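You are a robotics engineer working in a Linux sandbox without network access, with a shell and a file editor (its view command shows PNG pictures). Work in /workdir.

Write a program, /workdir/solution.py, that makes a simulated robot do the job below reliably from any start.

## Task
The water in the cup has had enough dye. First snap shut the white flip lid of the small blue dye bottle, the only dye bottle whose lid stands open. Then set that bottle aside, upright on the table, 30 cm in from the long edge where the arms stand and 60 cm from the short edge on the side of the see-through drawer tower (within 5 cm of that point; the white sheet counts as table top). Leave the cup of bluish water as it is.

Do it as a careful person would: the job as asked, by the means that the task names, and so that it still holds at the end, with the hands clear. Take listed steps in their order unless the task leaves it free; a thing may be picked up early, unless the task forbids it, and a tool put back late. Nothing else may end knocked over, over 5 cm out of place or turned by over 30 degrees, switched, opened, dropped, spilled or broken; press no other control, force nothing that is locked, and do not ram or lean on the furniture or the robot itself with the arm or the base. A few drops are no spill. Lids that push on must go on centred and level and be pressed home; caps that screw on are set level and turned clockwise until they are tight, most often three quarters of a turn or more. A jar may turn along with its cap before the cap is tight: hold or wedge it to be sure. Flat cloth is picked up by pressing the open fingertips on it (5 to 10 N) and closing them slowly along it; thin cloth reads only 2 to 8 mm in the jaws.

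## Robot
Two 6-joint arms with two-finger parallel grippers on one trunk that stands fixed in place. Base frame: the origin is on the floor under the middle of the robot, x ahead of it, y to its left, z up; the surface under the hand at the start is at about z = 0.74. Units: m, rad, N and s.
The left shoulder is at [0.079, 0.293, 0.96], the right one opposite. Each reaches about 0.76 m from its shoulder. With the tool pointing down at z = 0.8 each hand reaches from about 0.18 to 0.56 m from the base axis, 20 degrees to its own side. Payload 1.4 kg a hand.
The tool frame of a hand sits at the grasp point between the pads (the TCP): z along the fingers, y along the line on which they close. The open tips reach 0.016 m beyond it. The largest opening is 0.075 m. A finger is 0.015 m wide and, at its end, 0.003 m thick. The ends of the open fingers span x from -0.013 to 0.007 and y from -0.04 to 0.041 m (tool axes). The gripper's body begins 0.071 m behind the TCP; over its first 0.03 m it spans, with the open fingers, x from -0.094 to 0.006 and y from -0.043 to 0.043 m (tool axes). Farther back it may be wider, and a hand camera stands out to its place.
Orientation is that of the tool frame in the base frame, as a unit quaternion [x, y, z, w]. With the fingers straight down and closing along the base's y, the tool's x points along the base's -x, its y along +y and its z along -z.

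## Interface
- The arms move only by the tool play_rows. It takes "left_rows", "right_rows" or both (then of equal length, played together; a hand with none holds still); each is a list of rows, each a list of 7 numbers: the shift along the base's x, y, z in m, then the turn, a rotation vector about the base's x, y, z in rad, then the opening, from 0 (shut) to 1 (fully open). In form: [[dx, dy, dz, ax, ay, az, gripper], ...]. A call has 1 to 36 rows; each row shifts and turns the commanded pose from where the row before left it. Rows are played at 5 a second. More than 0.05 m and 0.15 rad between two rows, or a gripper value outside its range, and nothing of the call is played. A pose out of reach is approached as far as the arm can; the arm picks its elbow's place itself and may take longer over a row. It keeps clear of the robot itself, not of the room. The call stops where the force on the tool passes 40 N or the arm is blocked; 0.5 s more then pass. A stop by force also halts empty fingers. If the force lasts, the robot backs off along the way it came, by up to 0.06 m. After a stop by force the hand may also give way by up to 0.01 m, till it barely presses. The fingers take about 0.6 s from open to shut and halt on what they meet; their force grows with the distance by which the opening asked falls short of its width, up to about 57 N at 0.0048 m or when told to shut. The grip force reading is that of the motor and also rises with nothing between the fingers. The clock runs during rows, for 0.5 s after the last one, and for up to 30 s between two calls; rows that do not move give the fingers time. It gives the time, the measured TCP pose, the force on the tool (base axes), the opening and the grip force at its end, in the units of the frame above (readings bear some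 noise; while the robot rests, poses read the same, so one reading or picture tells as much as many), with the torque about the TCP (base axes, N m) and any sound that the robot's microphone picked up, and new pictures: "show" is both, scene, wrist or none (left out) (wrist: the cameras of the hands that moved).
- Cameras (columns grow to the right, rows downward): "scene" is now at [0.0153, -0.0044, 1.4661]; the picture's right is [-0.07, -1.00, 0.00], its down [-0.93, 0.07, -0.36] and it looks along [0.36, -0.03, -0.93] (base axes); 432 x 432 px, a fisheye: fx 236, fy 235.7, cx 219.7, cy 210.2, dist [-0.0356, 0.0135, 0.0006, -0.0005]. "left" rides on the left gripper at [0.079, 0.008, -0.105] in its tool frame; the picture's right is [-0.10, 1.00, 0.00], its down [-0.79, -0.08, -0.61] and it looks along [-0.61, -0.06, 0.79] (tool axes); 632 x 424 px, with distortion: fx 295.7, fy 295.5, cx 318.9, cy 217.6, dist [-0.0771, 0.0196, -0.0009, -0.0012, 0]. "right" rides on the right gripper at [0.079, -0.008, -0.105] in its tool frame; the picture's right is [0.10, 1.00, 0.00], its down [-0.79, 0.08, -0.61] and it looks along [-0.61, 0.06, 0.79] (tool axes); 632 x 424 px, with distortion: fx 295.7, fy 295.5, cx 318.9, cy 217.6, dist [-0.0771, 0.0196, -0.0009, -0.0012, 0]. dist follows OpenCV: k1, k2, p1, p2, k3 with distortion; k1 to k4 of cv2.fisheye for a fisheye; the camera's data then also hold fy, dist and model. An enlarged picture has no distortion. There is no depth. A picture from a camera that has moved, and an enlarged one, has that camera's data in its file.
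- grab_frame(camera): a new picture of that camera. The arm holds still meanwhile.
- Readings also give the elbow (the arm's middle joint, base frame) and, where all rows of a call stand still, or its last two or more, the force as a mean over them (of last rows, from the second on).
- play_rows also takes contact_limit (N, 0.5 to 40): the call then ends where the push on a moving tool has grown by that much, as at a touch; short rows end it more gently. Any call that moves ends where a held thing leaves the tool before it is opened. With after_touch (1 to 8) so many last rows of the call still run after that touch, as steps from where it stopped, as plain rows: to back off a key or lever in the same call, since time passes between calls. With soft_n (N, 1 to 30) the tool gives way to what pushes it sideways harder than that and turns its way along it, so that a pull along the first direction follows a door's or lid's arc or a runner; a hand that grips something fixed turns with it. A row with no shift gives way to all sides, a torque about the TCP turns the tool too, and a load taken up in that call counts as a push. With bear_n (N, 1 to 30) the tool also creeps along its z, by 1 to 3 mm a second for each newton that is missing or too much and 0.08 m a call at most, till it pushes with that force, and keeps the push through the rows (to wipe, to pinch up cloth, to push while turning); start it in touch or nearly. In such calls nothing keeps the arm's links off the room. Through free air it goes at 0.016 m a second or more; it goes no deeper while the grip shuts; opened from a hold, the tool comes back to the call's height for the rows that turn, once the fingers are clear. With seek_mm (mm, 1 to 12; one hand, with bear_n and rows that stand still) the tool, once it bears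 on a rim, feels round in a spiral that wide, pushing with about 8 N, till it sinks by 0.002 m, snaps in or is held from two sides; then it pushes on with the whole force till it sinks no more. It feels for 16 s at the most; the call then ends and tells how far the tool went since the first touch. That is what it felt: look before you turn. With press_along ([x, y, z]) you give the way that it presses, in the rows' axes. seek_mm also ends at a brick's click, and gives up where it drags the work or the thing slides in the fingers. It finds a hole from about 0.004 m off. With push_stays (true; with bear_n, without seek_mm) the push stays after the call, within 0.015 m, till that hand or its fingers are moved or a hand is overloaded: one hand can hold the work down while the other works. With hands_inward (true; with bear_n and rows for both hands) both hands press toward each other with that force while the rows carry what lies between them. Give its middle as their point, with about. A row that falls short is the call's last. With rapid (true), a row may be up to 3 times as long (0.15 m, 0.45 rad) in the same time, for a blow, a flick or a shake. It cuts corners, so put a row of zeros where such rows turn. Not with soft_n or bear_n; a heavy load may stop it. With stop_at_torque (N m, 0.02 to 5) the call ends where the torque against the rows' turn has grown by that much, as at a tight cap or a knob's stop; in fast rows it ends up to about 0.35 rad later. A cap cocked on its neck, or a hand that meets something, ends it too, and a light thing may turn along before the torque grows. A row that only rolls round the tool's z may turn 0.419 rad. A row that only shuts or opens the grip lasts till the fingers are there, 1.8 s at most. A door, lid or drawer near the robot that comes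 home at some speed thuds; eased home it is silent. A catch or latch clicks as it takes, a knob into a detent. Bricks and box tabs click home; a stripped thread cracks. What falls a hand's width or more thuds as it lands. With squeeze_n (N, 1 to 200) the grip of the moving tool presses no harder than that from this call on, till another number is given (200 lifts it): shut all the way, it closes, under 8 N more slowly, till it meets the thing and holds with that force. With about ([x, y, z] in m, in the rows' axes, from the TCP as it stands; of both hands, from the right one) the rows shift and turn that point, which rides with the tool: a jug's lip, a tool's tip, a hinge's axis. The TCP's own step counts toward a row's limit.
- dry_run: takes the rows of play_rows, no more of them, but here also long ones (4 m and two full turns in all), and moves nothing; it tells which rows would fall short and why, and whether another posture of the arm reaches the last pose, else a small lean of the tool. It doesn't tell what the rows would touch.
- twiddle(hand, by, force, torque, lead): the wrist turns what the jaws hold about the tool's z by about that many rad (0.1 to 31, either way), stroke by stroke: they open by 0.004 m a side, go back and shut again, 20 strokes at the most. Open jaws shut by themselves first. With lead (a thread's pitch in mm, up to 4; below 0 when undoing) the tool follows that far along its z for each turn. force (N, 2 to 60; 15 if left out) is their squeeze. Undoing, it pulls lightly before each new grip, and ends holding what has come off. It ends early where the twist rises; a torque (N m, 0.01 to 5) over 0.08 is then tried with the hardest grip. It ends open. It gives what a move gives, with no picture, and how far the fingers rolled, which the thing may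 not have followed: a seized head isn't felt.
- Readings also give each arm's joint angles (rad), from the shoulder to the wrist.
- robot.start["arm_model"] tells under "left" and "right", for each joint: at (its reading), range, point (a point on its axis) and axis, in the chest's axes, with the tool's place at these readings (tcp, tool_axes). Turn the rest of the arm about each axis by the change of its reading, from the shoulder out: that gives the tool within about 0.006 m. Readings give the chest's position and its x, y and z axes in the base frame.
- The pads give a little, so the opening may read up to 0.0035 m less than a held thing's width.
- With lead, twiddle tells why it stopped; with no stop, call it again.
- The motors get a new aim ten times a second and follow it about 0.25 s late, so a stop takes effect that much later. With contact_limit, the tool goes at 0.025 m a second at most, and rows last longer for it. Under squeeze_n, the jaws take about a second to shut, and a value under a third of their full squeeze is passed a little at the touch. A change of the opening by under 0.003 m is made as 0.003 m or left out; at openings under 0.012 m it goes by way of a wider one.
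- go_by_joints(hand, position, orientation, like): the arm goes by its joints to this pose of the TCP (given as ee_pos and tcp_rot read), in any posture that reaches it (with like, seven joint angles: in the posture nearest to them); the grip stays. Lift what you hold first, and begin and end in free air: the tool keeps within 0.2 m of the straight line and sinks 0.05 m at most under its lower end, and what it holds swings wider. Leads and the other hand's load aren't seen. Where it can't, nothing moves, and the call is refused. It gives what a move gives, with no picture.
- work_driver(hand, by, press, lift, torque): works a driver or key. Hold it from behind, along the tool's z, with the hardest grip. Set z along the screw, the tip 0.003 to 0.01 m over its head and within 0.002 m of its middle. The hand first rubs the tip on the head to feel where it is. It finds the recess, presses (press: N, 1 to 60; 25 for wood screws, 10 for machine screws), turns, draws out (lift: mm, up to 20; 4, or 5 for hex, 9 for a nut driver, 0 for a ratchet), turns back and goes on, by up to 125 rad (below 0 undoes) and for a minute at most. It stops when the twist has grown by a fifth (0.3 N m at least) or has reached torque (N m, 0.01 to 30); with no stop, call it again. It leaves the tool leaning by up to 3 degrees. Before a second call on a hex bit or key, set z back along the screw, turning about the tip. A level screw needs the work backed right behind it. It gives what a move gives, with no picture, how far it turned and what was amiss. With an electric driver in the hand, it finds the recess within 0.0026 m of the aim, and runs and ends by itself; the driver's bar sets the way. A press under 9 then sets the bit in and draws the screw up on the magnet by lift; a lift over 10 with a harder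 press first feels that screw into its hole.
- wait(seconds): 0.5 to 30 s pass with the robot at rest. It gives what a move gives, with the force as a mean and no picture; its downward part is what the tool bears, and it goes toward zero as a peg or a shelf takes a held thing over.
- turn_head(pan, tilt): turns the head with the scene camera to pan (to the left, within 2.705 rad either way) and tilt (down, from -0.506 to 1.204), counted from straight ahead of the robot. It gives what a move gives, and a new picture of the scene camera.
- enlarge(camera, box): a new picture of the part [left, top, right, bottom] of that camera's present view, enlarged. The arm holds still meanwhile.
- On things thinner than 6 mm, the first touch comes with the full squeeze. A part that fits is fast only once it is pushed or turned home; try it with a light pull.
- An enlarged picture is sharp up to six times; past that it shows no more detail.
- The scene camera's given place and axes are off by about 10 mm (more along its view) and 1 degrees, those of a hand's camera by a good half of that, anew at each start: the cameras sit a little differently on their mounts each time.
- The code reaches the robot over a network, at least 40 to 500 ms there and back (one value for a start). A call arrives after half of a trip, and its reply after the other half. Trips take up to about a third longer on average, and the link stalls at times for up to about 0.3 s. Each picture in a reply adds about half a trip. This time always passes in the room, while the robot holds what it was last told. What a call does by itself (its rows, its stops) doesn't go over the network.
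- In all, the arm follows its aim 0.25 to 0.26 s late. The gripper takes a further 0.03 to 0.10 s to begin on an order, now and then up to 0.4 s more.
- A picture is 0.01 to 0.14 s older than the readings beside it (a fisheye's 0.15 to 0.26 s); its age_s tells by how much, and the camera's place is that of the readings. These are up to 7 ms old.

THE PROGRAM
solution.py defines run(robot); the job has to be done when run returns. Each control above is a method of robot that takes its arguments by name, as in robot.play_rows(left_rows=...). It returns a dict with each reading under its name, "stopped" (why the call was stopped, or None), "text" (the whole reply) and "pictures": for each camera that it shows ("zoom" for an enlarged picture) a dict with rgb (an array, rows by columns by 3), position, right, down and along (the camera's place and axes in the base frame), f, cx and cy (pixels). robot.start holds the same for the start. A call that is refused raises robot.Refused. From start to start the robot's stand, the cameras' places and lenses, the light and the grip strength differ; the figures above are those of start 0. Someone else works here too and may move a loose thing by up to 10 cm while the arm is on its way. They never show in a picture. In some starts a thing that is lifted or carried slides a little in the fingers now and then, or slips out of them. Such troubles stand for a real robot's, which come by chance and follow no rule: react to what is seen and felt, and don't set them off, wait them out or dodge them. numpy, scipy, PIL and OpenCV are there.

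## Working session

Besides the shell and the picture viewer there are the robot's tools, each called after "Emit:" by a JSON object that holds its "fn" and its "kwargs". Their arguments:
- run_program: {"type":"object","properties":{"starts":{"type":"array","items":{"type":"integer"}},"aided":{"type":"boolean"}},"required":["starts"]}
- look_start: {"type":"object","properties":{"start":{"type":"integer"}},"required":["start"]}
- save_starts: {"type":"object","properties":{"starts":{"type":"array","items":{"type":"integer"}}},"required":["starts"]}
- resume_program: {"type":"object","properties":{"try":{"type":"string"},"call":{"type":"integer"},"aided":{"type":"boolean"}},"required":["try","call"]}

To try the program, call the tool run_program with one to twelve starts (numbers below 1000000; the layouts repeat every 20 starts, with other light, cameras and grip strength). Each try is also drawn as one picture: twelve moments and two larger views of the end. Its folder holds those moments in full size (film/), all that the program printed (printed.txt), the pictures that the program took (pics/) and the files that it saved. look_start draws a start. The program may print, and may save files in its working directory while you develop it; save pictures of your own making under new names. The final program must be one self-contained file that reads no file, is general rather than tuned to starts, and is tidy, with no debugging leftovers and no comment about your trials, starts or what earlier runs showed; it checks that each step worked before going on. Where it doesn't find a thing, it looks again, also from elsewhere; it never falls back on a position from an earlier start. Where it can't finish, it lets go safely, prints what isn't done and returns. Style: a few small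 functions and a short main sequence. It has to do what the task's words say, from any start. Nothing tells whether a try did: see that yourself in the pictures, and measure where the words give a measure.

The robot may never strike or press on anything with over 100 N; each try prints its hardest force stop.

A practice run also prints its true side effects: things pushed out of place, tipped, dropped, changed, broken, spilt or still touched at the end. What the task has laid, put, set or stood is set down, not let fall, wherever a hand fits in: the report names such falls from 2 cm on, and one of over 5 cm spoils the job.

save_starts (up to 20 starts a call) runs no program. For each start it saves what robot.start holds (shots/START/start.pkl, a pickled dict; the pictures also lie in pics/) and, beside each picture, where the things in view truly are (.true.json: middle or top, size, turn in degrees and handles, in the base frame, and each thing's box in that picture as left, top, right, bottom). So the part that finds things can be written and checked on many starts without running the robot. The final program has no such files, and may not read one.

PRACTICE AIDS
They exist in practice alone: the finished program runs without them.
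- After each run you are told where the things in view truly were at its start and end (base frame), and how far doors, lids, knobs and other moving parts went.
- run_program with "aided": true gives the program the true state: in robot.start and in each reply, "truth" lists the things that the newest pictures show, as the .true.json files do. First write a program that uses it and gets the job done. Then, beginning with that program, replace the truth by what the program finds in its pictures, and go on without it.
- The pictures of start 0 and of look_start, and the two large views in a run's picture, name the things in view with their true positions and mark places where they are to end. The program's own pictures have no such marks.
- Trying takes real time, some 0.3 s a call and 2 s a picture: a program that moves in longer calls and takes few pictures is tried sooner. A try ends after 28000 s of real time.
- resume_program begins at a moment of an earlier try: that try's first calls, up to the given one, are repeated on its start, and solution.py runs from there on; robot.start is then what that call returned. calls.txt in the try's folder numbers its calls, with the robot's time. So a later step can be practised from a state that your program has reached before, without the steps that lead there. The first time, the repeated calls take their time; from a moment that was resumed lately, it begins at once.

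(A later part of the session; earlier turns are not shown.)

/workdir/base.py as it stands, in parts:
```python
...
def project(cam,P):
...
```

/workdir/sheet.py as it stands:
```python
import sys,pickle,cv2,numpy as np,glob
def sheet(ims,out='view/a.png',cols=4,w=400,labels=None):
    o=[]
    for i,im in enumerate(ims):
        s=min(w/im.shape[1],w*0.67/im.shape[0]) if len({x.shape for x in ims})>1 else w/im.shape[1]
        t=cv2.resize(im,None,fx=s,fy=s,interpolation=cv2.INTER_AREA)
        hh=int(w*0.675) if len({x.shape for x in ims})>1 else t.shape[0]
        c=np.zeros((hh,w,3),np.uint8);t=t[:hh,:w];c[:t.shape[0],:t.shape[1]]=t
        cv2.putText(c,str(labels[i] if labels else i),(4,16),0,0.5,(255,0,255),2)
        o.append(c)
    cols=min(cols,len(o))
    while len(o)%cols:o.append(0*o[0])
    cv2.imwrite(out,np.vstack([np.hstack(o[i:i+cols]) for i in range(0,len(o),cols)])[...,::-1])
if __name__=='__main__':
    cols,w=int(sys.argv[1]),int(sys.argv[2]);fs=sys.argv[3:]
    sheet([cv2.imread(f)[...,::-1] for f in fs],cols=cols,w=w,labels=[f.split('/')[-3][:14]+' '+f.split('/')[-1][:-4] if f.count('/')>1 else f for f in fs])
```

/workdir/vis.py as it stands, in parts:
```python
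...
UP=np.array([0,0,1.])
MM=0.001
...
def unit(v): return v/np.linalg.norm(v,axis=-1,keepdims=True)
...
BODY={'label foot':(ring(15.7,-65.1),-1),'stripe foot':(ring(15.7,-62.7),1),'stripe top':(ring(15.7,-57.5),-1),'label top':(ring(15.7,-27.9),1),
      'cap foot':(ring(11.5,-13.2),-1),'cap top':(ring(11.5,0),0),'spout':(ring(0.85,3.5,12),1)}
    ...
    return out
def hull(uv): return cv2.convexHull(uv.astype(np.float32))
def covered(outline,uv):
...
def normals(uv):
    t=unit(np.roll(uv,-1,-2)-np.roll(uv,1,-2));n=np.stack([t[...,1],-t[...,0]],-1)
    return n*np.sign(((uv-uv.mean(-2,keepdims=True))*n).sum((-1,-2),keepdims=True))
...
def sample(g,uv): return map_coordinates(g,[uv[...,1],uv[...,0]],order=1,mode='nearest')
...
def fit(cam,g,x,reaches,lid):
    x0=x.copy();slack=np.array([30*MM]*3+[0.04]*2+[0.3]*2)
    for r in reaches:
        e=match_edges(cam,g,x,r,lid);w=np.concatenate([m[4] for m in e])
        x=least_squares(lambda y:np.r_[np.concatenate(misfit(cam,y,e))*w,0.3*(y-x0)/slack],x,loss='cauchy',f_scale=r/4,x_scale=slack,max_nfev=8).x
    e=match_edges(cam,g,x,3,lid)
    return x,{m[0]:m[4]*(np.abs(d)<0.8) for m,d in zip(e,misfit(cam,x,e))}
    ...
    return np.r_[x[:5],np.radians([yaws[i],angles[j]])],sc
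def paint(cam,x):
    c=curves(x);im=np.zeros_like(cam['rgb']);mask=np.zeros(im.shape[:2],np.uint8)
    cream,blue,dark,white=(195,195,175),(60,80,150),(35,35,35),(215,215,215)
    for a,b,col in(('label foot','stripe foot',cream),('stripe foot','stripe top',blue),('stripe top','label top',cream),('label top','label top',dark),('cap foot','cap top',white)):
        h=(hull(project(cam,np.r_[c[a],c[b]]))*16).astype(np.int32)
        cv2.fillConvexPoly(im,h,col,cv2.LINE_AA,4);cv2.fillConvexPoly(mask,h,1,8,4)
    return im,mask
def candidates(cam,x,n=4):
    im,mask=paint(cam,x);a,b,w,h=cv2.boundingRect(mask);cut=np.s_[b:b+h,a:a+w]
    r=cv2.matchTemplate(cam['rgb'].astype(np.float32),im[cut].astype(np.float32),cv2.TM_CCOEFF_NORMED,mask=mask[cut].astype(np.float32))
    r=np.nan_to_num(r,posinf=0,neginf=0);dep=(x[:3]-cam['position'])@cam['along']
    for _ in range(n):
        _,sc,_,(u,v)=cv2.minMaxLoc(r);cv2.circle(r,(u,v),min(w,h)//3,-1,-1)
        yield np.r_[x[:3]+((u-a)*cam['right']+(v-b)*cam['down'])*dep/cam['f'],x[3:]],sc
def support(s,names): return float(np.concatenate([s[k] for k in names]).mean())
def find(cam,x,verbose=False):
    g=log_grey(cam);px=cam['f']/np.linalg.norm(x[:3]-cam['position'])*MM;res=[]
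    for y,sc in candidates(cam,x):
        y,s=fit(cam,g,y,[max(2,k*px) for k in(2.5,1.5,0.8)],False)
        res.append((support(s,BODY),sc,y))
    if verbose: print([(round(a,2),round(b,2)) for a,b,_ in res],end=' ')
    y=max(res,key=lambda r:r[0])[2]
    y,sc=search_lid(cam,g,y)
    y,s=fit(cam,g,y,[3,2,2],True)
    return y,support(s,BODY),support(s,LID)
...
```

View /workdir/view/a.png

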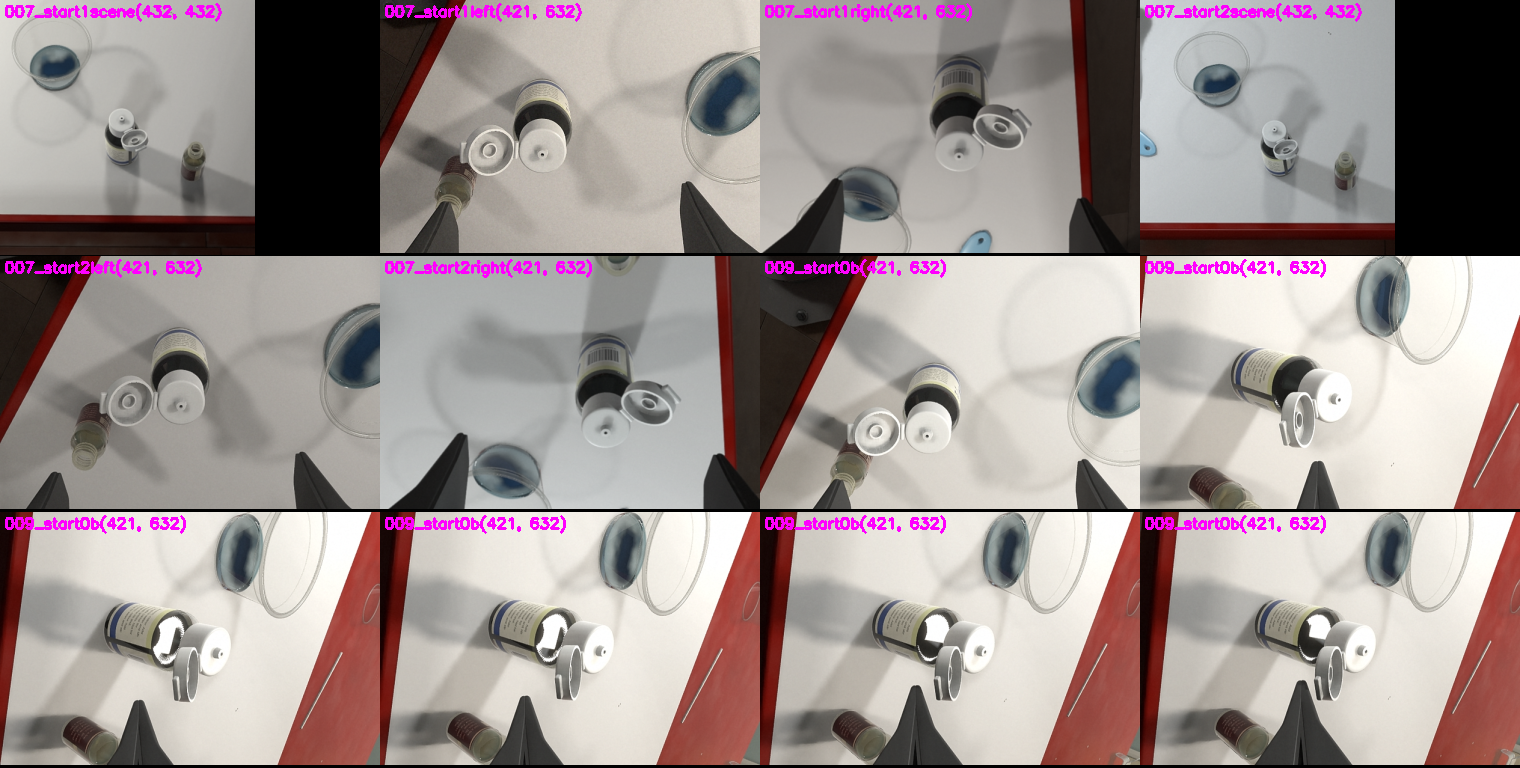

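```bash
cd /workdir && python3 - <<'E'
s=open('vis.py').read()
a=s.index('def paint(');b=s.index('def support(')
new='''def candidates(cam,g,middle,radius,n=4):
    px=cam['f']/np.linalg.norm(middle-cam['position'])*MM
    k=np.arange(-radius,radius,1.5*MM)
    grid=middle+np.stack(np.meshgrid(k,k,[-6*MM,0,6*MM] if px>2.2 else [0]),-1).reshape(-1,3)
    to=cam['position']-grid;to=np.arctan2(to[:,1],to[:,0])[:,None]
    soft=cv2.GaussianBlur(g,(0,0),0.4*px);score=0
    for name,(p,sign) in BODY.items():
        if name=='spout':continue
        a=to+np.linspace(-1,1,9)*(1.2 if sign else 2.8);out=np.stack([np.cos(a),np.sin(a),0*a],-1)
        p=(grid[:,None]+out*p[0,0]+UP*p[0,2]).reshape(-1,3)
        uv=project(cam,p).reshape(-1,9,2);nor=normals(uv)
        t=unit(np.gradient(uv,axis=1));nor=np.stack([-t[...,1],t[...,0]],-1)
        step=sample(soft,uv+0.7*px*nor)-sample(soft,uv-0.7*px*nor)
        score=score+np.tanh((step*sign if sign else np.abs(step))/0.15).mean(1)/6
    for _ in range(n):
        i=score.argmax();yield grid[i],score[i]
        score[np.linalg.norm((grid-grid[i])[:,:2],axis=1)<8*MM]=-1
'''
s=s[:a]+new+s[b:]
s=s.replace("def find(cam,x,verbose=False):","def find(cam,x,verbose=False,radius=0.04):")
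s=s.replace("for y,sc in candidates(cam,x):\n        y,s=fit(cam,g,y,","for y,sc in candidates(cam,g,x[:3],radius):\n        y,s=fit(cam,g,np.r_[y,x[3:]],")
open('vis.py','w').write(s)
E
cat > t4.py <<'E'
from vis import *
import time,glob
from sheet import sheet
ims=[]
for f in ['runs/006_start0']+[f'runs/007_start{s}' for s in range(8)]+['runs/009_start0']:
  for e in pickle.load(open(f+'/log.pkl','rb')):
    if e['name'] not in('left','right','scene','b'): continue
    b=[t for t in e['truth'] or [] if t['name']=='blue dye bottle']
    if b: C=np.array([*b[0]['centre'][:2],0.812])
    t=time.time();print(f[5:],e['name'],end=' ')
    x,qb,ql=find(e['pic'],np.array([*C,0,0,0,0]),True,0.1 if e['name']=='scene' else 0.05)
    print(round(qb,2),round(ql,2),((x[:3]-C)*1000).round(),np.degrees(x[3:]).round(),round(time.time()-t,1))
E
python3 t4.py 2>&1 | sed 's/np.float64//g;s/np.float32//g'
```

```text
006_start0 scene [(0.67, (0.25)), (0.27, (0.24)), (0.25, (0.22)), (0.22, (0.21))] 0.76 0.49 [ 6. -3.  7.] [ -1.   1. 208. 152.] 0.5
006_start0 left [(0.75, (0.43)), (0.74, (0.27)), (0.29, (0.22)), (0.09, (0.18))] 0.77 0.46 [ -2. -17.   1.] [ -2.  -2. 185.  94.] 0.4
006_start0 left [(0.84, (0.54)), (0.83, (0.31)), (0.27, (0.27)), (0.12, (0.22))] 0.81 0.6 [ -4. -16.  10.] [ -3.  -2. 209. 151.] 0.4
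006_start0 left [(0.55, (0.75)), (0.52, (0.55)), (0.33, (0.38)), (0.24, (0.37))] 0.61 0.39 [  9. -32.   4.] [  5.   1. 171. 135.] 0.4
006_start0 left [(0.43, (0.44)), (0.28, (0.37)), (0.31, (0.35)), (0.3, (0.29))] 0.44 0.35 [ 19. -55.   2.] [  5.   1.  22. 164.] 0.4
006_start0 left [(0.8, (0.48)), (0.21, (0.21)), (0.15, (0.21)), (0.16, (0.17))] 0.86 0.59 [ -3. -16.   9.] [ -3.  -2. 208. 150.] 0.4
006_start0 right [(0.4, (0.29)), (0.26, (0.25)), (0.2, (0.21)), (0.17, (0.16))] 0.43 0.39 [ 1. 18.  3.] [ -1.  -1. 308. 102.] 0.4
006_start0 right [(0.46, (0.65)), (0.5, (0.53)), (0.4, (0.36)), (0.53, (0.35))] 0.58 0.28 [12. 32. -9.] [ -4.  10. 226. 155.] 0.4
006_start0 right [(0.83, (0.6)), (0.23, (0.27)), (0.22, (0.24)), (0.18, (0.24))] 0.83 0.61 [-6.  1. 12.] [  2.  -2. 205. 150.] 0.4
007_start0 scene [(0.66, (0.25)), (0.27, (0.24)), (0.18, (0.21)), (0.2, (0.21))] 0.76 0.56 [ 7. -3.  5.] [ -1.   1. 208. 153.] 0.5
007_start0 left [(0.76, (0.51)), (0.15, (0.24)), (0.34, (0.22)), (0.15, (0.19))] 0.72 0.63 [ -3. -16.   8.] [ -3.  -2. 209. 151.] 0.4
007_start0 right [(0.75, (0.47)), (0.77, (0.27)), (0.26, (0.25)), (0.26, (0.24))] 0.8 0.6 [-12.   6.  12.] [  2.  -2. 205. 150.] 0.4
007_start1 scene [(0.72, (0.43)), (0.29, (0.3)), (0.23, (0.21)), (0.25, (0.21))] 0.82 0.54 [ 7.  8. -1.] [  0.   1. 208. 153.] 0.5
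007_start1 left [(0.78, (0.4)), (0.12, (0.22)), (0.08, (0.21)), (0.17, (0.19))] 0.78 0.65 [ -8. -12.   0.] [ -3.   1. 207. 150.] 0.4
007_start1 right [(0.74, (0.47)), (0.22, (0.25)), (0.2, (0.23)), (0.16, (0.22))] 0.76 0.61 [-4.  4.  2.] [  1.   0. 209. 150.] 0.4
007_start2 scene [(0.73, (0.39)), (0.31, (0.22)), (0.28, (0.22)), (0.24, (0.2))] 0.82 0.56 [ 2. -1. -8.] [ -0.  -0. 208. 151.] 0.5
007_start2 left [(0.81, (0.52)), (0.16, (0.21)), (0.56, (0.21)), (0.11, (0.21))] 0.75 0.67 [-2. -4.  2.] [ -0.   1. 208. 151.] 0.4
007_start2 right [(0.69, (0.47)), (0.69, (0.29)), (0.24, (0.24)), (0.13, (0.23))] 0.71 0.53 [-15.  12.  11.] [  4.   1. 211. 149.] 0.4
007_start3 scene [(0.69, (0.35)), (0.25, (0.27)), (0.21, (0.23)), (0.27, (0.22))] 0.8 0.48 [  1. -13.   3.] [ -1.   0. 207. 152.] 0.5
007_start3 left [(0.8, (0.41)), (0.18, (0.22)), (0.12, (0.2)), (0.23, (0.19))] 0.77 0.63 [-3. -6.  7.] [ -4.   2. 211. 150.] 0.4
007_start3 right [(0.74, (0.5)), (0.72, (0.32)), (0.18, (0.22)), (0.23, (0.22))] 0.76 0.64 [-11.  -5.   6.] [  0.   2. 208. 150.] 0.4
007_start4 scene [(0.65, (0.36)), (0.26, (0.3)), (0.18, (0.22)), (0.28, (0.21))] 0.81 0.49 [-2. -9.  8.] [ -1.   0. 208. 148.] 0.4
007_start4 left [(0.79, (0.49)), (0.17, (0.22)), (0.34, (0.2)), (0.2, (0.19))] 0.74 0.64 [ 0.  4. -1.] [ -0.  -1. 210. 150.] 0.4
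007_start4 right [(0.71, (0.36)), (0.14, (0.26)), (0.1, (0.22)), (0.24, (0.21))] 0.72 0.63 [ -1.   8. -12.] [  0.   1. 212. 150.] 0.4
007_start5 scene [(0.71, (0.36)), (0.3, (0.23)), (0.26, (0.23)), (0.23, (0.2))] 0.83 0.62 [ -1.  -3. -26.] [ -0.   1. 208. 148.] 0.4
007_start5 left [(0.76, (0.51)), (0.23, (0.24)), (0.21, (0.2)), (0.2, (0.18))] 0.74 0.62 [ 7. -6. -6.] [  2.  -1. 204. 151.] 0.4
007_start5 right [(0.74, (0.47)), (0.23, (0.24)), (0.29, (0.23)), (0.16, (0.22))] 0.76 0.62 [ 3. 14. -3.] [  0.   0. 211. 149.] 0.4
007_start6 scene [(0.75, (0.38)), (0.29, (0.28)), (0.29, (0.22)), (0.22, (0.2))] 0.83 0.56 [ 14. -22.   8.] [ -1.   0. 208. 153.] 0.5
007_start6 left [(0.77, (0.44)), (0.13, (0.2)), (0.22, (0.2)), (0.15, (0.18))] 0.69 0.67 [-0.  3.  7.] [  3.  -3. 207. 152.] 0.4
007_start6 right [(0.74, (0.56)), (0.27, (0.26)), (0.22, (0.23)), (0.12, (0.21))] 0.77 0.64 [-0. 26. -9.] [  0.  -0. 208. 150.] 0.4
007_start7 scene [(0.74, (0.36)), (0.24, (0.23)), (0.25, (0.23)), (0.24, (0.2))] 0.84 0.57 [ -1.   6. -11.] [  1.   1. 209. 151.] 0.5
007_start7 left [(0.77, (0.47)), (0.1, (0.22)), (0.26, (0.22)), (0.2, (0.18))] 0.72 0.59 [-5. -5.  5.] [ -3.  -1. 210. 151.] 0.4
007_start7 right [(0.78, (0.54)), (0.23, (0.25)), (0.24, (0.24)), (0.16, (0.24))] 0.79 0.67 [-6. 17.  2.] [  2.  -1. 209. 150.] 0.4
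009_start0 b [(0.77, (0.49)), (0.3, (0.22)), (0.2, (0.2)), (0.18, (0.2))] 0.72 0.63 [ -2. -16.   8.] [ -3.  -2. 209. 151.] 0.4
009_start0 b [(0.72, (0.46)), (0.72, (0.33)), (0.24, (0.24)), (0.16, (0.24))] 0.78 0.66 [-16. -19.   3.] [ -4.  -0. 208. 150.] 0.4
009_start0 b [(0.72, (0.48)), (0.12, (0.3)), (0.21, (0.28)), (0.23, (0.27))] 0.77 0.6 [-19. -18.   4.] [ -4.  -0. 208. 151.] 0.4
009_start0 b [(0.6, (0.51)), (0.2, (0.28)), (0.15, (0.26)), (0.24, (0.26))] 0.77 0.62 [-17. -16.   4.] [ -4.  -0. 208. 151.] 0.4
009_start0 b [(0.53, (0.42)), (0.72, (0.39)), (0.22, (0.27)), (0.14, (0.24))] 0.78 0.62 [-16. -16.   4.] [ -4.  -0. 208. 151.] 0.4
009_start0 b [(0.74, (0.45)), (0.2, (0.28)), (0.18, (0.25)), (0.15, (0.24))] 0.8 0.7 [-16. -16.   5.] [ -4.  -0. 208. 151.] 0.4
009_start0 b [(0.4, (0.48)), (0.15, (0.26)), (0.15, (0.25)), (0.16, (0.24))] 0.37 0.34 [ -5. -22.  -8.] [ -1.   2. 198. 137.] 0.4
009_start0 b [(0.37, (0.42)), (0.25, (0.32)), (0.13, (0.23)), (0.12, (0.23))] 0.35 0.43 [ -6. -22.  -4.] [ -0.   5. 211. 131.] 0.4
009_start0 b [(0.31, (0.37)), (0.25, (0.28)), (0.33, (0.28)), (0.19, (0.23))] 0.32 0.25 [-15. -24.   2.] [  2.  -0. 156. 166.] 0.4
009_start0 b [(0.35, (0.35)), (0.33, (0.31)), (0.23, (0.27)), (0.21, (0.25))] 0.36 0.27 [-11. -23.   2.] [  0.   2. 157. 161.] 0.4
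009_start0 b [(0.25, (0.32)), (0.19, (0.31)), (0.16, (0.25)), (0.22, (0.24))] 0.26 0.26 [-16. -23.   7.] [ -0.   1. 157. 171.] 0.4
009_start0 b [(0.31, (0.3)), (0.21, (0.28)), (0.29, (0.25)), (0.19, (0.24))] 0.29 0.29 [-14. -23.   3.] [  0.   0. 148. 167.] 0.4
009_start0 b [(0.2, (0.28)), (0.19, (0.27)), (0.27, (0.27)), (0.15, (0.22))] 0.24 0.46 [ -1. -17.   2.] [ -5.  -1. 181. 131.] 0.4
```

```bash
cd /workdir && mkdir -p old && cp base.py vis.py exp.py old/ && cat > p1_geom.py <<'E'
"""Snap the blue dye bottle's lid shut, then set the bottle aside."""
from dataclasses import dataclass, replace

import cv2
import numpy as np
from scipy.ndimage import map_coordinates
from scipy.optimize import least_squares
from scipy.spatial.transform import Rotation

MM = 0.001
UP = np.array([0.0, 0.0, 1.0])
TABLE_Z = 0.74
TIP = 16 * MM                # from the TCP to the fingertips
MAX_OPENING = 75 * MM
CAP_HEIGHT = 71.4 * MM       # from the bottle's foot to the top of its cap
HINGE = np.array([12.5, 0, 0.65]) * MM


class Failure(Exception):
    """A step could not be done."""


# ---------------------------------------------------------------- geometry

def unit(v):
    return v / np.linalg.norm(v, axis=-1, keepdims=True)


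def rot(v):
    return Rotation.from_rotvec(v).as_matrix()


def rotvec(matrix):
    return Rotation.from_matrix(matrix).as_rotvec()


def tool(azimuth, lean, roll=0):
    """Tool axes with the fingers leaning from straight down toward an azimuth (degrees)."""
    return Rotation.from_euler('ZYZ', [azimuth, 180 - lean, roll], degrees=True).as_matrix()


def project(cam, points):
    """Pixels at which a camera sees points of the base frame."""
    local = (points - cam['position']) @ np.array([cam['right'], cam['down'], cam['along']]).T
    xy = local[..., :2] / local[..., 2:]
    r = np.linalg.norm(xy, axis=-1, keepdims=True) + 1e-9
    if cam.get('model') == 'fisheye':
        xy = xy / r * np.arctan(r) * np.polyval([*cam['dist'][::-1], 1], np.arctan(r) ** 2)
    elif cam.get('model') == 'radial':
        xy = xy * (1 + cam['dist'][0] * r ** 2 + cam['dist'][1] * r ** 4)
    return xy * [cam['f'], cam.get('fy', cam['f'])] + [cam['cx'], cam['cy']]


def sample(image, uv):
    return map_coordinates(image, [uv[..., 1], uv[..., 0]], order=1, mode='nearest')


def step_across(image, uv, across):
    return sample(image, uv + across) - sample(image, uv - across)


E
cat > p2_vis.py <<'E'
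# ---------------------------------------------------------------- seeing the bottle
# A pose of the bottle is [middle of the cap's top (3), tilt (2), azimuth of the hinge, lid angle].

def ring(radius, z, n=48):
    a = np.linspace(0, 2 * np.pi, n, endpoint=False)
    return np.c_[radius * np.cos(a), radius * np.sin(a), np.full(n, z)] * MM


# Circles on the bottle, with the sign of the step in brightness outward across them (0: either).
BODY = {'label foot': (ring(15.7, -65.1), -1), 'stripe foot': (ring(15.7, -62.7), 1),
        'stripe top': (ring(15.7, -57.5), -1), 'label top': (ring(15.7, -27.9), 1),
        'cap foot': (ring(11.5, -13.2), -1), 'cap top': (ring(11.5, 0), 0),
        'spout': (ring(0.85, 3.5, 12), 1)}
LID = {'rim': (ring(11.5, 0.65), 0), 'inner rim': (ring(10.6, 0.65), 0), 'lid top': (ring(11.5, 5.95), 0)}
SIGN = {name: sign for name, (_, sign) in {**BODY, **LID}.items()}


def tilt_of(pose):
    return rot([pose[3], pose[4], 0])


def circles(pose):
    axes, swing = tilt_of(pose) @ rot(UP * pose[5]), rot([0, pose[6], 0])
    local = {name: points for name, (points, _) in BODY.items()}
    local.update({name: (points - HINGE) @ swing.T + HINGE for name, (points, _) in LID.items()})
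    return {name: points @ axes.T + pose[:3] for name, points in local.items()}


def normals(uv):
    """Outward normals of closed curves in a picture."""
    along = unit(np.roll(uv, -1, -2) - np.roll(uv, 1, -2))
    across = np.stack([along[..., 1], -along[..., 0]], -1)
    return across * np.sign(((uv - uv.mean(-2, keepdims=True)) * across).sum((-1, -2), keepdims=True))


def behind(uv, *outlines):
    hull = cv2.convexHull(np.concatenate(outlines).astype(np.float32))
    return np.array([cv2.pointPolygonTest(hull, point, True) > -2 for point in uv.tolist()])


def visible(cam, pose, with_lid):
    """Which points of each circle the camera can see."""
    points = circles(pose)
    uv = {name: project(cam, p) for name, p in points.items()}
    facing = {name: (unit(p - p.mean(0)) * unit(cam['position'] - p)).sum(1) for name, p in points.items()}
    seen = {name: (facing[name] > 0.1) | (name in ('cap top', 'spout')) for name in BODY}
    for name in ('label foot', 'stripe foot', 'stripe top', 'label top'):
        seen[name] &= ~behind(uv[name], uv['cap foot'], uv['cap top'])
    if with_lid:
        for name in BODY:
            seen[name] &= ~behind(uv[name], uv['rim'], uv['lid top'])
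        rim = points['rim'].mean(0)
        from_inside = (rim - points['lid top'].mean(0)) @ (cam['position'] - rim) > 0
        seen['rim'] = (facing['rim'] > 0.02) | from_inside
        seen['inner rim'] = np.full(len(uv['inner rim']), from_inside)
        seen['lid top'] = (facing['lid top'] > 0.02) | (not from_inside)
    return seen


def signed(step, name):
    return step * SIGN[name] if SIGN[name] else np.abs(step)


def match_edges(cam, grey, pose, reach, with_lid):
    """For each circle: its visible points, the edges found near them, their normals and strengths."""
    points, shifts, edges = circles(pose), np.arange(-reach, reach + 0.01, 0.25), {}
    for name, seen in visible(cam, pose, with_lid).items():
        uv = project(cam, points[name])
        normal = normals(uv)[seen, None]
        tried = uv[seen, None] + normal * shifts[:, None]
        step = signed(step_across(grey, tried, 0.7 * normal), name)
        best = np.arange(len(tried)), (step * np.exp(-0.5 * (shifts / reach) ** 2)).argmax(1)
        edges[name] = seen, tried[best], normal[:, 0], np.clip(step[best] / 0.08, 0, 1)
    return edges


def misfit(cam, pose, edges):
    points = circles(pose)
    return np.concatenate([((project(cam, points[name][seen]) - found) * normal).sum(1)
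                           for name, (seen, found, normal, _) in edges.items()])


def fit(cam, grey, guess, reaches, with_lid):
    """Pull the circles onto the picture's edges. Gives the pose and the share of them that lie on one."""
    pose, slack = guess, np.array([30 * MM] * 3 + [0.04] * 2 + [0.3] * 2)
    for reach in reaches:
        edges = match_edges(cam, grey, pose, reach, with_lid)
        weight = np.concatenate([edge[3] for edge in edges.values()])
        pose = least_squares(lambda p: np.r_[misfit(cam, p, edges) * weight, 0.3 * (p - guess) / slack],
                             pose, loss='cauchy', f_scale=reach / 4, x_scale=slack, max_nfev=8).x
    edges = match_edges(cam, grey, pose, 3, with_lid)
    weight = np.concatenate([edge[3] for edge in edges.values()])
    return pose, np.mean(weight * (np.abs(misfit(cam, pose, edges)) < 0.8))


def candidates(cam, grey, guess, radius, pixels_per_mm, with_lid, count):
    """Poses within a radius of the guess at which the circles lie best on edges."""
    steps = np.arange(-radius, radius, 1.2 * MM)
    heights = np.array([-6, 0, 6] if pixels_per_mm > 2.2 else [0]) * MM
    shifts = np.stack(np.meshgrid(steps, steps, heights), -1).reshape(-1, 3)
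    soft, points, score = cv2.GaussianBlur(grey, (0, 0), 0.35 * pixels_per_mm), circles(guess), 0
    for name, seen in visible(cam, guess, with_lid).items():
        normal = normals(project(cam, points[name]))[seen][::2]
        uv = project(cam, shifts[:, None] + points[name][seen][::2])
        score += np.tanh(signed(step_across(soft, uv, 0.6 * pixels_per_mm * normal), name) / 0.15).sum(1)
    for _ in range(count):
        shift = shifts[score.argmax()]
        yield np.r_[guess[:3] + shift, guess[3:]]
        score[np.linalg.norm((shifts - shift)[:, :2], axis=1) < 6 * MM] = -np.inf


def search_lid(cam, grey, pose):
    """The pose with the hinge azimuth and lid angle that suit the picture best."""
    azimuths, angles = np.radians(np.arange(0, 360, 4)), np.radians(np.arange(0, 170, 5))
    rims = np.array([LID['rim'][0], LID['lid top'][0]])[:, ::2]
    points = np.einsum('aij,cnj->acni', rot(angles[:, None] * [0, 1, 0]), rims - HINGE) + HINGE
    points = np.einsum('zij,acnj->zacni', tilt_of(pose) @ rot(azimuths[:, None] * UP), points) + pose[:3]
    uv, to_eye, middle = project(cam, points), cam['position'] - points, points.mean(-2, keepdims=True)
    seen = (((middle - middle[:, :, ::-1]) * to_eye).sum(-1) > 0) | (((points - middle) * to_eye).sum(-1) > 0)
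    score = (np.tanh(np.abs(step_across(grey, uv, normals(uv))) / 0.15) * seen).sum((2, 3)) / seen.sum((2, 3))
    i, j = np.unravel_index(score.argmax(), score.shape)
    return np.r_[pose[:5], azimuths[i], angles[j]]


def locate(cam, guess, radius):
    """The bottle's pose in an enlarged picture and the share of its outline that was found."""
    grey = cv2.GaussianBlur(np.log(cam['rgb'][..., :2].mean(2).astype(np.float32) + 25), (0, 0), 0.8)
    scale = cam['f'] * MM / np.linalg.norm(guess[:3] - cam['position'])
    reaches = [max(2, mm * scale) for mm in (2, 1.2, 0.7)]
    fits = [fit(cam, grey, pose, reaches, True) for pose in candidates(cam, grey, guess, radius, scale, True, 2)]
    for pose in candidates(cam, grey, guess, radius, scale, False, 4):
        pose, share = fit(cam, grey, pose, reaches, False)
        if share > 0.35:
            fits.append(fit(cam, grey, search_lid(cam, grey, pose), [3, 2, 2], True))
    return max(fits, key=lambda found: found[1])


def finger_offset(cam, tip, axes, width):
    """Where a hand camera sees the open fingertips, from where they are read (tool axes), and how well."""
    grey = cv2.GaussianBlur(np.log(cam['rgb'].max(2).astype(np.float32) + 25), (0, 0), 1.0)
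    outline = np.array([(5, 6.5, -20), (5, 3, -0.7), (5, 2.6, 0), (5, 1, 0), (-5, 1, 0)]) * MM + [0, width / 2, 0]
    points, across = [], []
    for side in (-1, 1):
        corners = tip + (outline * [1, side, 1]) @ axes.T
        for first, n in ((0, 12), (2, 5), (3, 10)):
            points.append(np.linspace(*corners[first:first + 2], n))
            du, dv = unit(np.diff(project(cam, corners[first:first + 2]), axis=0)[0])
            across.append(np.tile([-dv * side, du * side], (n, 1)))
    points, across = np.concatenate(points), np.concatenate(across)
    sight = unit(tip - cam['position'])
    ways, offset = np.array([axes[:, 1], np.cross(axes[:, 1], sight), 4 * sight]), np.zeros(3)
    for step, n, gap in ((0.5 * MM, 28, 2.5), (0.1 * MM, 8, 1.2)):
        k = np.arange(-n, n + 1)
        tried = offset + np.stack(np.meshgrid(k, k, np.arange(-10, 11)), -1).reshape(-1, 3) * step @ ways
        score = np.tanh(step_across(grey, project(cam, tried[:, None] + points), gap * across) / 0.5).mean(1)
        offset = tried[score.argmax()]
    return offset @ axes, score.max()


E
cat > t4.py <<'E'
exec(open('p1_geom.py').read()+open('p2_vis.py').read())
import time,glob,pickle
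np.set_printoptions(precision=4,suppress=True,linewidth=200)
import base;print(np.abs(base.tool(30,20,70)-tool(30,20,70)).max())
for f in ['runs/006_start0']+[f'runs/007_start{s}' for s in range(0,8,2)]+['runs/009_start0']:
  for e in pickle.load(open(f+'/log.pkl','rb')):
    if e['name'] not in('left','right','scene','b'): continue
    b=[t for t in e['truth'] or [] if t['name']=='blue dye bottle']
    if b: C=np.array([*b[0]['centre'][:2],0.812])
    t=time.time();print(f[5:],e['name'],end=' ')
    x,q=locate(e['pic'],np.array([*C,0,0,0,0]),0.1 if e['name']=='scene' else 0.04)
    print(round(q,2),((x[:3]-C)*1000).round(),np.degrees(x[3:]).round(),round(time.time()-t,1))
E
python3 t4.py
```

```text
2.220446049250313e-16
006_start0 scene 0.63 [ 7. -3.  6.] [ -1.   1. 208. 153.] 0.9
006_start0 left 0.62 [ -2. -17.   1.] [ -2.  -2. 185.  94.] 0.7
006_start0 left 0.72 [ -4. -16.  10.] [ -3.  -2. 209. 151.] 0.6
006_start0 left 0.55 [  8. -30.   4.] [  4.   1. -14.   3.] 0.8
006_start0 left 0.26 [ 40. -41.   5.] [ 1.  5. 21. -1.] 0.6
006_start0 left 0.72 [ -3. -16.   9.] [ -3.  -2. 208. 150.] 0.6
006_start0 right 0.41 [ 1. 18.  2.] [ -1.  -1. 308. 102.] 0.7
006_start0 right 0.57 [ 2. 25. -1.] [ -1.   6. 216. 141.] 0.9
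006_start0 right 0.74 [-6.  1. 12.] [  2.  -2. 205. 150.] 0.7
007_start0 scene 0.65 [ 8. -3.  5.] [ -1.   1. 208. 153.] 0.9
007_start0 left 0.67 [ -3. -17.   8.] [ -3.  -2. 209. 151.] 0.6
007_start0 right 0.72 [-12.   6.  12.] [  2.  -2. 205. 150.] 0.6
007_start2 scene 0.69 [ 2. -1. -8.] [ -1.  -0. 208. 149.] 0.9
007_start2 left 0.71 [-2. -4.  2.] [ -0.   1. 208. 151.] 0.7
007_start2 right 0.63 [-15.  12.  11.] [  4.   1. 211. 149.] 0.6
007_start4 scene 0.65 [ 12.  -9. -24.] [ -1.   2.  10. -10.] 0.9
007_start4 left 0.7 [ 0.  4. -1.] [ -0.  -1. 210. 150.] 0.6
007_start4 right 0.62 [ -1.   7. -12.] [  0.   1. 212. 148.] 0.6
007_start6 scene 0.69 [ 14. -22.   7.] [ -1.   0. 208. 153.] 0.9
007_start6 left 0.68 [-0.  3.  7.] [  3.  -3. 207. 152.] 0.6
007_start6 right 0.71 [-0. 26. -9.] [  0.  -0. 208. 150.] 0.7
009_start0 b 0.67 [ -2. -16.   8.] [ -3.  -2. 209. 151.] 0.6
009_start0 b 0.72 [-16. -19.   4.] [ -4.  -0. 208. 150.] 0.7
009_start0 b 0.7 [-18. -18.   3.] [ -4.  -0. 208. 151.] 0.7
009_start0 b 0.7 [-17. -16.   4.] [ -4.  -0. 208. 151.] 0.8
009_start0 b 0.71 [-16. -16.   4.] [ -4.  -0. 208. 151.] 0.7
009_start0 b 0.7 [-16. -16.   5.] [ -4.  -0. 208. 151.] 0.7
009_start0 b 0.39 [-10. -21.  -2.] [-0.  1.  1. -5.] 0.6
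009_start0 b 0.35 [ -8. -21.  -3.] [-1.  4. -3.  0.] 0.6
009_start0 b 0.31 [ -7. -24.  -2.] [  1.   4. -17.  -1.] 0.5
009_start0 b 0.35 [-14. -22.   6.] [-0.  1.  8. -9.] 0.6
009_start0 b 0.29 [ -7. -26.  -9.] [ 1.  1.  3. -0.] 0.5
009_start0 b 0.27 [-12. -23.   3.] [ 0.  3. -1. -5.] 0.5
009_start0 b 0.26 [-17. -21.   6.] [-0.  1.  9. -0.] 0.5
```

```bash
cd /workdir && python3 - <<'E'
s=open('p2_vis.py').read()
s=s.replace('''Gives the pose and the share of them that lie on one."""''','''Gives the pose and how well each point lies on one."""''')
s=s.replace("return pose, np.mean(weight * (np.abs(misfit(cam, pose, edges)) < 0.8))","return pose, weight * (np.abs(misfit(cam, pose, edges)) < 0.8)")
s=s.replace("""        pose, share = fit(cam, grey, pose, reaches, False)
        if share > 0.35:""","""        pose, hits = fit(cam, grey, pose, reaches, False)
        if hits.mean() > 0.35:""")
s=s.replace("    return max(fits, key=lambda found: found[1])","    pose, hits = max(fits, key=lambda found: np.sum(found[1] - 0.35))\n    return pose, hits.mean()")
open('p2_vis.py','w').write(s)
E
cat > dbg.py <<'E'
import pickle
np.set_printoptions(precision=4,suppress=True,linewidth=200)
def draw(cam,x,s=2):
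    im=cv2.resize(cam['rgb'],None,fx=s,fy=s,interpolation=cv2.INTER_CUBIC);vis=visible(cam,x,True)
    for k,p in circles(x).items():
        for u,v in project(cam,p)[vis[k]]: cv2.circle(im,(int(round((u+.5)*s-.5)),int(round((v+.5)*s-.5))),1,(255,0,0),-1)
    u,v=(project(cam,x[:3]-UP*0.02)*s).astype(int);r=int(0.05*cam['f']/np.linalg.norm(x[:3]-cam['position'])*s)
    return cv2.warpAffine(im,np.array([[260/r,0,260-u*260/r],[0,260/r,260-v*260/r]]),(520,520),flags=cv2.INTER_AREA)
def thing(r,name):
    for t in r.get('truth') or []:
        if t['name']==name:return t
def state(r):
    l=thing(r,'blue dye lid');b=thing(r,'blue dye bottle')
    return ('lid',l and l.get('now'),b and (b['centre'],b['tilt'],b['yaw']))
E
cat > t4.py <<'E'
exec(open('p1_geom.py').read()+open('p2_vis.py').read()+open('dbg.py').read())
import time,glob,pickle
from sheet import sheet
ims=[]
for f in ['runs/006_start0','runs/007_start4']:
  for e in pickle.load(open(f+'/log.pkl','rb')):
    if e['name'] not in('left','right','scene','b'): continue
    b=[t for t in e['truth'] or [] if t['name']=='blue dye bottle']
    if b: C=np.array([*b[0]['centre'][:2],0.812])
    t=time.time();print(f[5:],e['name'],end=' ')
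    x,q=locate(e['pic'],np.array([*C,0,0,0,0]),0.1 if e['name']=='scene' else 0.04)
    print(round(q,2),((x[:3]-C)*1000).round(),np.degrees(x[3:]).round(),round(time.time()-t,1))
    ims.append(draw(e['pic'],x))
sheet(ims[:10],cols=5,w=300)
E
python3 t4.py
```

```text
006_start0 scene 0.63 [ 7. -3.  6.] [ -1.   1. 208. 153.] 0.9
006_start0 left 0.62 [ -2. -17.   1.] [ -2.  -2. 185.  94.] 0.6
006_start0 left 0.72 [ -4. -16.  10.] [ -3.  -2. 209. 151.] 0.5
006_start0 left 0.55 [  8. -30.   4.] [  4.   1. -14.   3.] 0.7
006_start0 left 0.26 [ 40. -41.   5.] [ 1.  5. 21. -1.] 0.5
006_start0 left 0.72 [ -3. -16.   9.] [ -3.  -2. 208. 150.] 0.5
006_start0 right 0.41 [ 1. 18.  2.] [ -1.  -1. 308. 102.] 0.6
006_start0 right 0.57 [ 2. 25. -1.] [ -1.   6. 216. 141.] 0.8
006_start0 right 0.74 [-6.  1. 12.] [  2.  -2. 205. 150.] 0.6
007_start4 scene 0.65 [-1. -9.  7.] [ -1.   0. 208. 148.] 0.8
007_start4 left 0.7 [ 0.  4. -1.] [ -0.  -1. 210. 150.] 0.5
007_start4 right 0.62 [ -1.   7. -12.] [  0.   1. 212. 148.] 0.5
```

View /workdir/view/a.png

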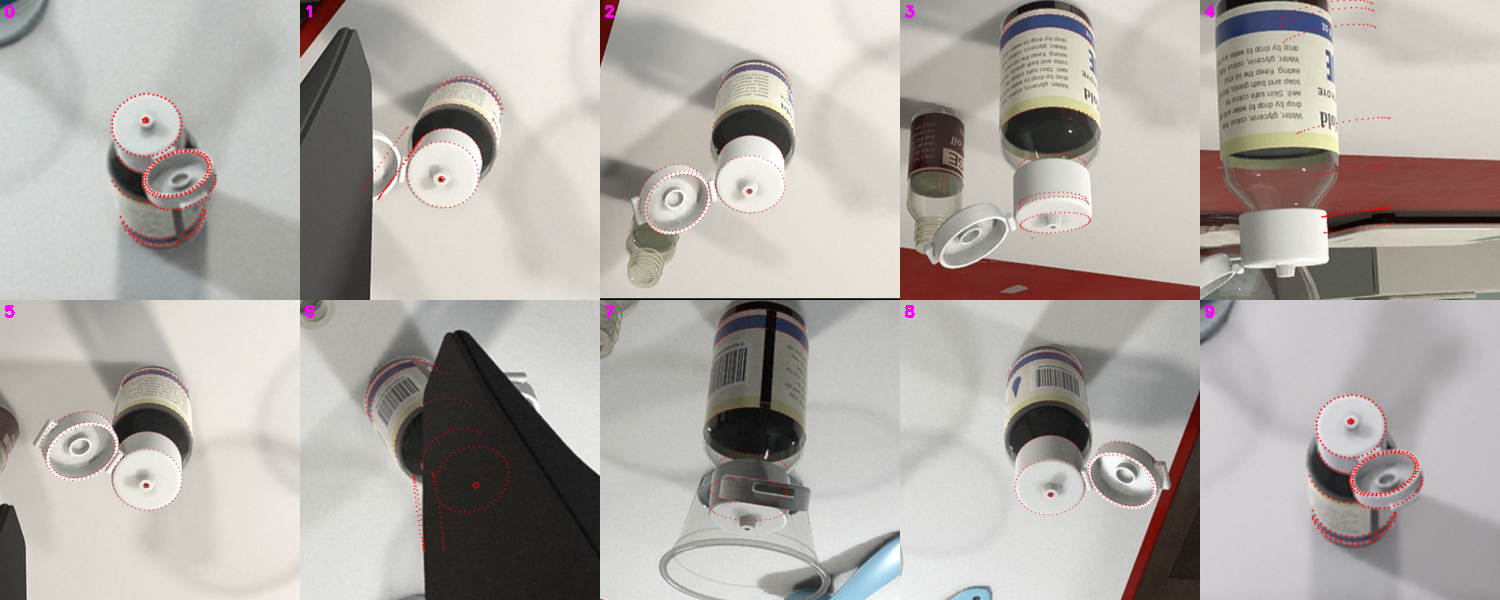

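```bash
cd /workdir && cat > p3_hand.py <<'E'
# ---------------------------------------------------------------- the robot

def zoom(robot, camera, view, point, half_height):
    """An enlarged picture round a point; half_height is in pixels of the plain view."""
    size = np.array(view['rgb'].shape[1::-1])
    half = size / size[1] * min(half_height, size[1] / 2 - 1)
    middle = np.clip(project(view, point), half, size - half)
    box = [int(edge) for edge in (*(middle - half), *(middle + half))]
    return robot.enlarge(camera=camera, box=box)['pictures']['zoom']


class Hand:
    """One arm. Places are those of the fingertips, as the arm reads them."""

    def __init__(self, robot, side):
        self.robot, self.side, self.reply = robot, side, robot.start
        self.aim = self.tip, self.axes
        self.opening = 1.0
        self.mount = np.zeros(3)    # error of the camera's given place, in tool axes

    def read(self, name):
        return np.array(self.reply[f'{self.side}_{name}'])

    @property
    def axes(self):
        return Rotation.from_quat(self.read('tcp_rot')).as_matrix()

    @property
    def tip(self):
        return self.read('ee_pos') + TIP * self.axes[:, 2]

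    def rows(self, tip, axes, step):
        old_tip, old_axes = self.aim
        shift = tip - old_tip - TIP * (axes[:, 2] - old_axes[:, 2])
        turn = rotvec(axes @ old_axes.T)
        n = int(np.clip(np.ceil(max(np.linalg.norm(shift) / step, np.linalg.norm(turn) / 0.12)), 1, 34))
        rows = [[*(shift / n).tolist(), *(turn / n).tolist(), self.opening]] * n
        return {self.side + '_rows': rows + [[0] * 6 + [self.opening]]}

    def move(self, tip, axes=None, step=30 * MM, **options):
        """Command a pose. Returns why the move was stopped, if it was."""
        axes = self.aim[1] if axes is None else axes
        self.reply = self.robot.play_rows(**self.rows(tip, axes, step), **options)
        lost = self.reply['stopped'] or np.linalg.norm(self.tip - tip) > 30 * MM
        self.aim = (self.tip, self.axes) if lost else (tip, axes)
        return self.reply['stopped']

    def settle(self, tip, axes=None, step=10 * MM, within=1.5 * MM):
        """Move, then make up for what the soft joints fall short."""
        self.move(tip, axes, step)
        errs=[]
        for _ in range(4):
            errs.append(((self.tip-tip)*1000).round(1))
            if np.linalg.norm(tip - self.tip) < within:
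                break
            self.move(self.aim[0] + 0.8 * (tip - self.tip), step=step)
        if VERBOSE: print('settle',*errs,((self.tip-tip)*1000).round(1))

    def grip(self, opening, **options):
        self.opening = opening
        self.move(self.aim[0], **options)

    def view(self):
        self.reply = self.robot.grab_frame(camera=self.side)
        return self.reply['pictures'][self.side]

    def calibrate(self):
        """Find the open fingertips in the hand's own picture."""
        picture = zoom(self.robot, self.side, self.view(), self.tip, 75)
        self.mount, score = finger_offset(picture, self.tip, self.axes, self.read('grip_width'))
        if VERBOSE: print('calib',self.side,(self.mount*1000).round(1),round(score,2))
        return score

    def look(self, guess, radius=25 * MM):
        """The bottle's pose as this hand reads places, and the share of its outline that was found."""
        view = self.view()
        half = (40 * MM + radius) * view['f'] / np.linalg.norm(guess[:3] - view['position'])
        picture = dict(zoom(self.robot, self.side, view, guess[:3] - 20 * MM * UP, half))
        picture['position'] = picture['position'] - self.axes @ self.mount
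        pose,share=locate(picture, guess, radius)
        note(self,picture,guess,pose,share)
        return pose,share

    def beside(self, pose, offset):
        """Where to send the tips so that they stand at an offset (mm; x toward the hinge) from the cap's top."""
        return self.tip + tilt_of(pose).T @ (pose[:3] - self.tip) + rot(UP * pose[5]) @ np.array(offset) * MM


def turned(pose, azimuth, lean, roll=0):
    """Tool axes whose azimuth is counted from the bottle's hinge."""
    return tilt_of(pose) @ rot(UP * pose[5]) @ tool(azimuth, lean, roll)


E
cat >> dbg.py <<'E'
VERBOSE=1
LOG=[]
def note(hand,picture,guess,pose,share):
    n=len(LOG)
    LOG.append(dict(side=hand.side if hand else 'scene',pic=picture,guess=guess,pose=pose,share=share,truth=hand and hand.reply.get('truth'),tip=hand and hand.tip,axes=hand and hand.axes))
    cv2.imwrite(f'fit{n:03d}.png',draw(picture,pose)[...,::-1])
    pickle.dump(LOG[-1],open(f'look{n:03d}.pkl','wb'))
    if VERBOSE: print(n,hand.side if hand else 'scene','tip',((hand.tip-pose[:3])@tilt_of(pose)@rot(UP*pose[5])*1000).round(1) if hand else '','at',(pose[:3]*1000).round(),np.degrees(pose[3:]).round(),round(share,2),state(hand.reply) if hand else '')
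E
cat > exp.py <<'E'
ROLL=-90
def run(robot):
    L,R=Hand(robot,'left'),Hand(robot,'right')
    b=thing(robot.start,'blue dye bottle')
    x=np.array([*b['centre'][:2],0.812,0,0,np.radians(208),np.radians(150)])
    R.move(np.array([0.25,-0.25,0.97]),tool(0,0))
    L.move(L.beside(x,(10,0,60)),turned(x,180,-22))
    L.calibrate()
    xl,_=L.look(x,0.04)
    L.settle(L.beside(xl,(2,0,20)),turned(xl,180,-22));xl,_=L.look(xl)
    L.settle(L.beside(xl,(1.7,0,-15)));xl,_=L.look(xl)
    L.settle(L.beside(xl,(1.7,0,-15)));xl,_=L.look(xl)
    L.grip(0,squeeze_n=15);print(L.read('grip_width'),L.read('grip_force'));xl,_=L.look(xl)
    R.move(R.beside(x,(90,20,60)),turned(x,205,52,ROLL))
    R.calibrate()
    R.grip(0)
    xr,_=R.look(x,0.04)
    R.settle(R.beside(xr,(55,0,0)),turned(xr,205,52,ROLL));xr,_=R.look(xr)
    R.settle(R.beside(xr,(47,0,-6)));xr,_=R.look(xr)
    for u,z in ((24,-2),(20,15),(10,16),(2,14),(0,9)):
        R.settle(R.beside(xr,(u,0,z)),step=4*MM,within=2.5*MM)
        print(u,z,R.read('contact_force'),[ (k,v) for k,v in R.reply.items() if 'sound' in k])
        R.look(xr);L.look(xl)
    print(R.reply['text'][:1500])
E
cat > build.sh <<'E'
cat p1_geom.py p2_vis.py p3_hand.py dbg.py exp.py > solution.py
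E
sh build.sh
```

```text
(no output)
```

Emit:
{"fn": "run_program", "kwargs": {"starts": [2], "aided": true}}

```text
start 2: the program crashed; ended at 5 s after 3 calls; force stops 0; side effects: none; picture: runs/010_start2/film.png
truly, at the start (base frame, m): blue dye lid middle [0.35, 0.049, 0.816], turned to 150.0 degrees (shut 0.0, open 165.0); blue dye bottle middle [0.372, 0.06, 0.775], turned 118.0 degrees; table middle top [0.59, 0.145, 0.74], turned 90.0 degrees; bottle cap middle [0.372, 0.06, 0.805], turned 118.0 degrees; small measuring spoon middle [0.418, 0.241, 0.745], turned 58.0 degrees; plastic cup middle [0.461, 0.128, 0.764], turned 90.0 degrees; rose scent vial middle [0.352, -0.006, 0.768], turned 115.0 degrees; poster board middle [0.486, 0.144, 0.74], its own corners [[0.664, -0.135, 0.74], [0.664, 0.423, 0.74], [0.309, 0.424, 0.74], [0.308, -0.134, 0.74]], 100% lying open; big measuring spoon middle [0.495, 0.232, 0.751], turned 12.0 degrees; vial cap middle [0.375, -0.3, 0.746], turned 90.0 degrees; lamp head middle [0.546, 0.43, 1.025], turned to 0.2 degrees (shut 0.0, open 45.0); red dye bottle middle [0.35, 0.505, 0.774], turned 78.0 degrees; citric acid tub lid middle [0.352, -0.445, 0.824], turned 100.0 degrees; citric acid tub middle [0.352, -0.445, 0.784], turned 100.0 degrees; glass mixing bowl middle [0.515, -0.435, 0.783], turned 90.0 degrees; stir stick middle [0.71, 0.04, 0.741], turned -110.0 degrees
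truly, at the end (base frame, m): blue dye lid middle [0.35, 0.049, 0.816], turned to 150.0 degrees (shut 0.0, open 165.0); blue dye bottle middle [0.372, 0.06, 0.775], turned 118.0 degrees; table middle top [0.59, 0.145, 0.74], turned 90.0 degrees; bottle cap middle [0.372, 0.06, 0.805], turned 118.0 degrees; rose scent vial middle [0.352, -0.006, 0.768], turned 115.0 degrees; plastic cup middle [0.461, 0.128, 0.764], turned 90.0 degrees; poster board middle [0.486, 0.144, 0.74], its own corners [[0.664, -0.135, 0.74], [0.664, 0.423, 0.74], [0.309, 0.424, 0.74], [0.308, -0.134, 0.74]], 100% lying open; small measuring spoon middle [0.418, 0.241, 0.745], turned 58.0 degrees; big measuring spoon middle [0.495, 0.232, 0.751], turned 12.0 degrees; citric acid tub lid middle [0.352, -0.445, 0.824], turned 100.0 degrees; vial cap middle [0.375, -0.3, 0.746], turned 90.0 degrees; citric acid tub middle [0.352, -0.445, 0.784], turned 100.0 degrees; baking soda tub lid middle [0.358, -0.555, 0.824], turned 110.0 degrees; glass mixing bowl middle [0.515, -0.435, 0.783], turned 90.0 degrees; baking soda tub middle [0.358, -0.555, 0.784], turned 110.0 degrees; lamp head middle [0.546, 0.43, 1.025], turned to 0.2 degrees (shut 0.0, open 45.0)
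truly, parts that move: blue dye lid turns from 0 (shut) to 165 (open) degrees: 150 at the start, 150 to 150 on the way, 150 at the end; lamp head turns from 0 (shut) to 45 (open) degrees: 0.2 at the start, 0.2 to 0.2 on the way, 0.2 at the end
Traceback (most recent call last):
  File "solution.py", line 344, in run
    L.calibrate()
    ~~~~~~~~~~~^^
  File "solution.py", line 290, in calibrate
    picture = zoom(self.robot, self.side, self.view(), self.tip, 75)
                                                       ^^^^^^^^
  File "solution.py", line 251, in tip
    return self.read('ee_pos') + TIP * self.axes[:, 2]
           ~~~~~~~~~^^^^^^^^^^
  File "solution.py", line 243, in read
    return np.array(self.reply[f'{self.side}_{name}'])
                    ~~~~~~~~~~^^^^^^^^^^^^^^^^^^^^^^^
KeyError: 'left_ee_pos'
```

```bash
cd /workdir && python3 - <<'E'
s=open('p3_hand.py').read()
s=s.replace("""        self.reply = self.robot.grab_frame(camera=self.side)
        return self.reply['pictures'][self.side]""","""        self.frame = self.robot.grab_frame(camera=self.side)
        return self.frame['pictures'][self.side]""")
open('p3_hand.py','w').write(s)
s=open('dbg.py').read()
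s=s.replace("hand.reply","hand.frame")
open('dbg.py','w').write(s)
E
sh build.sh
```

```text
(no output)
```

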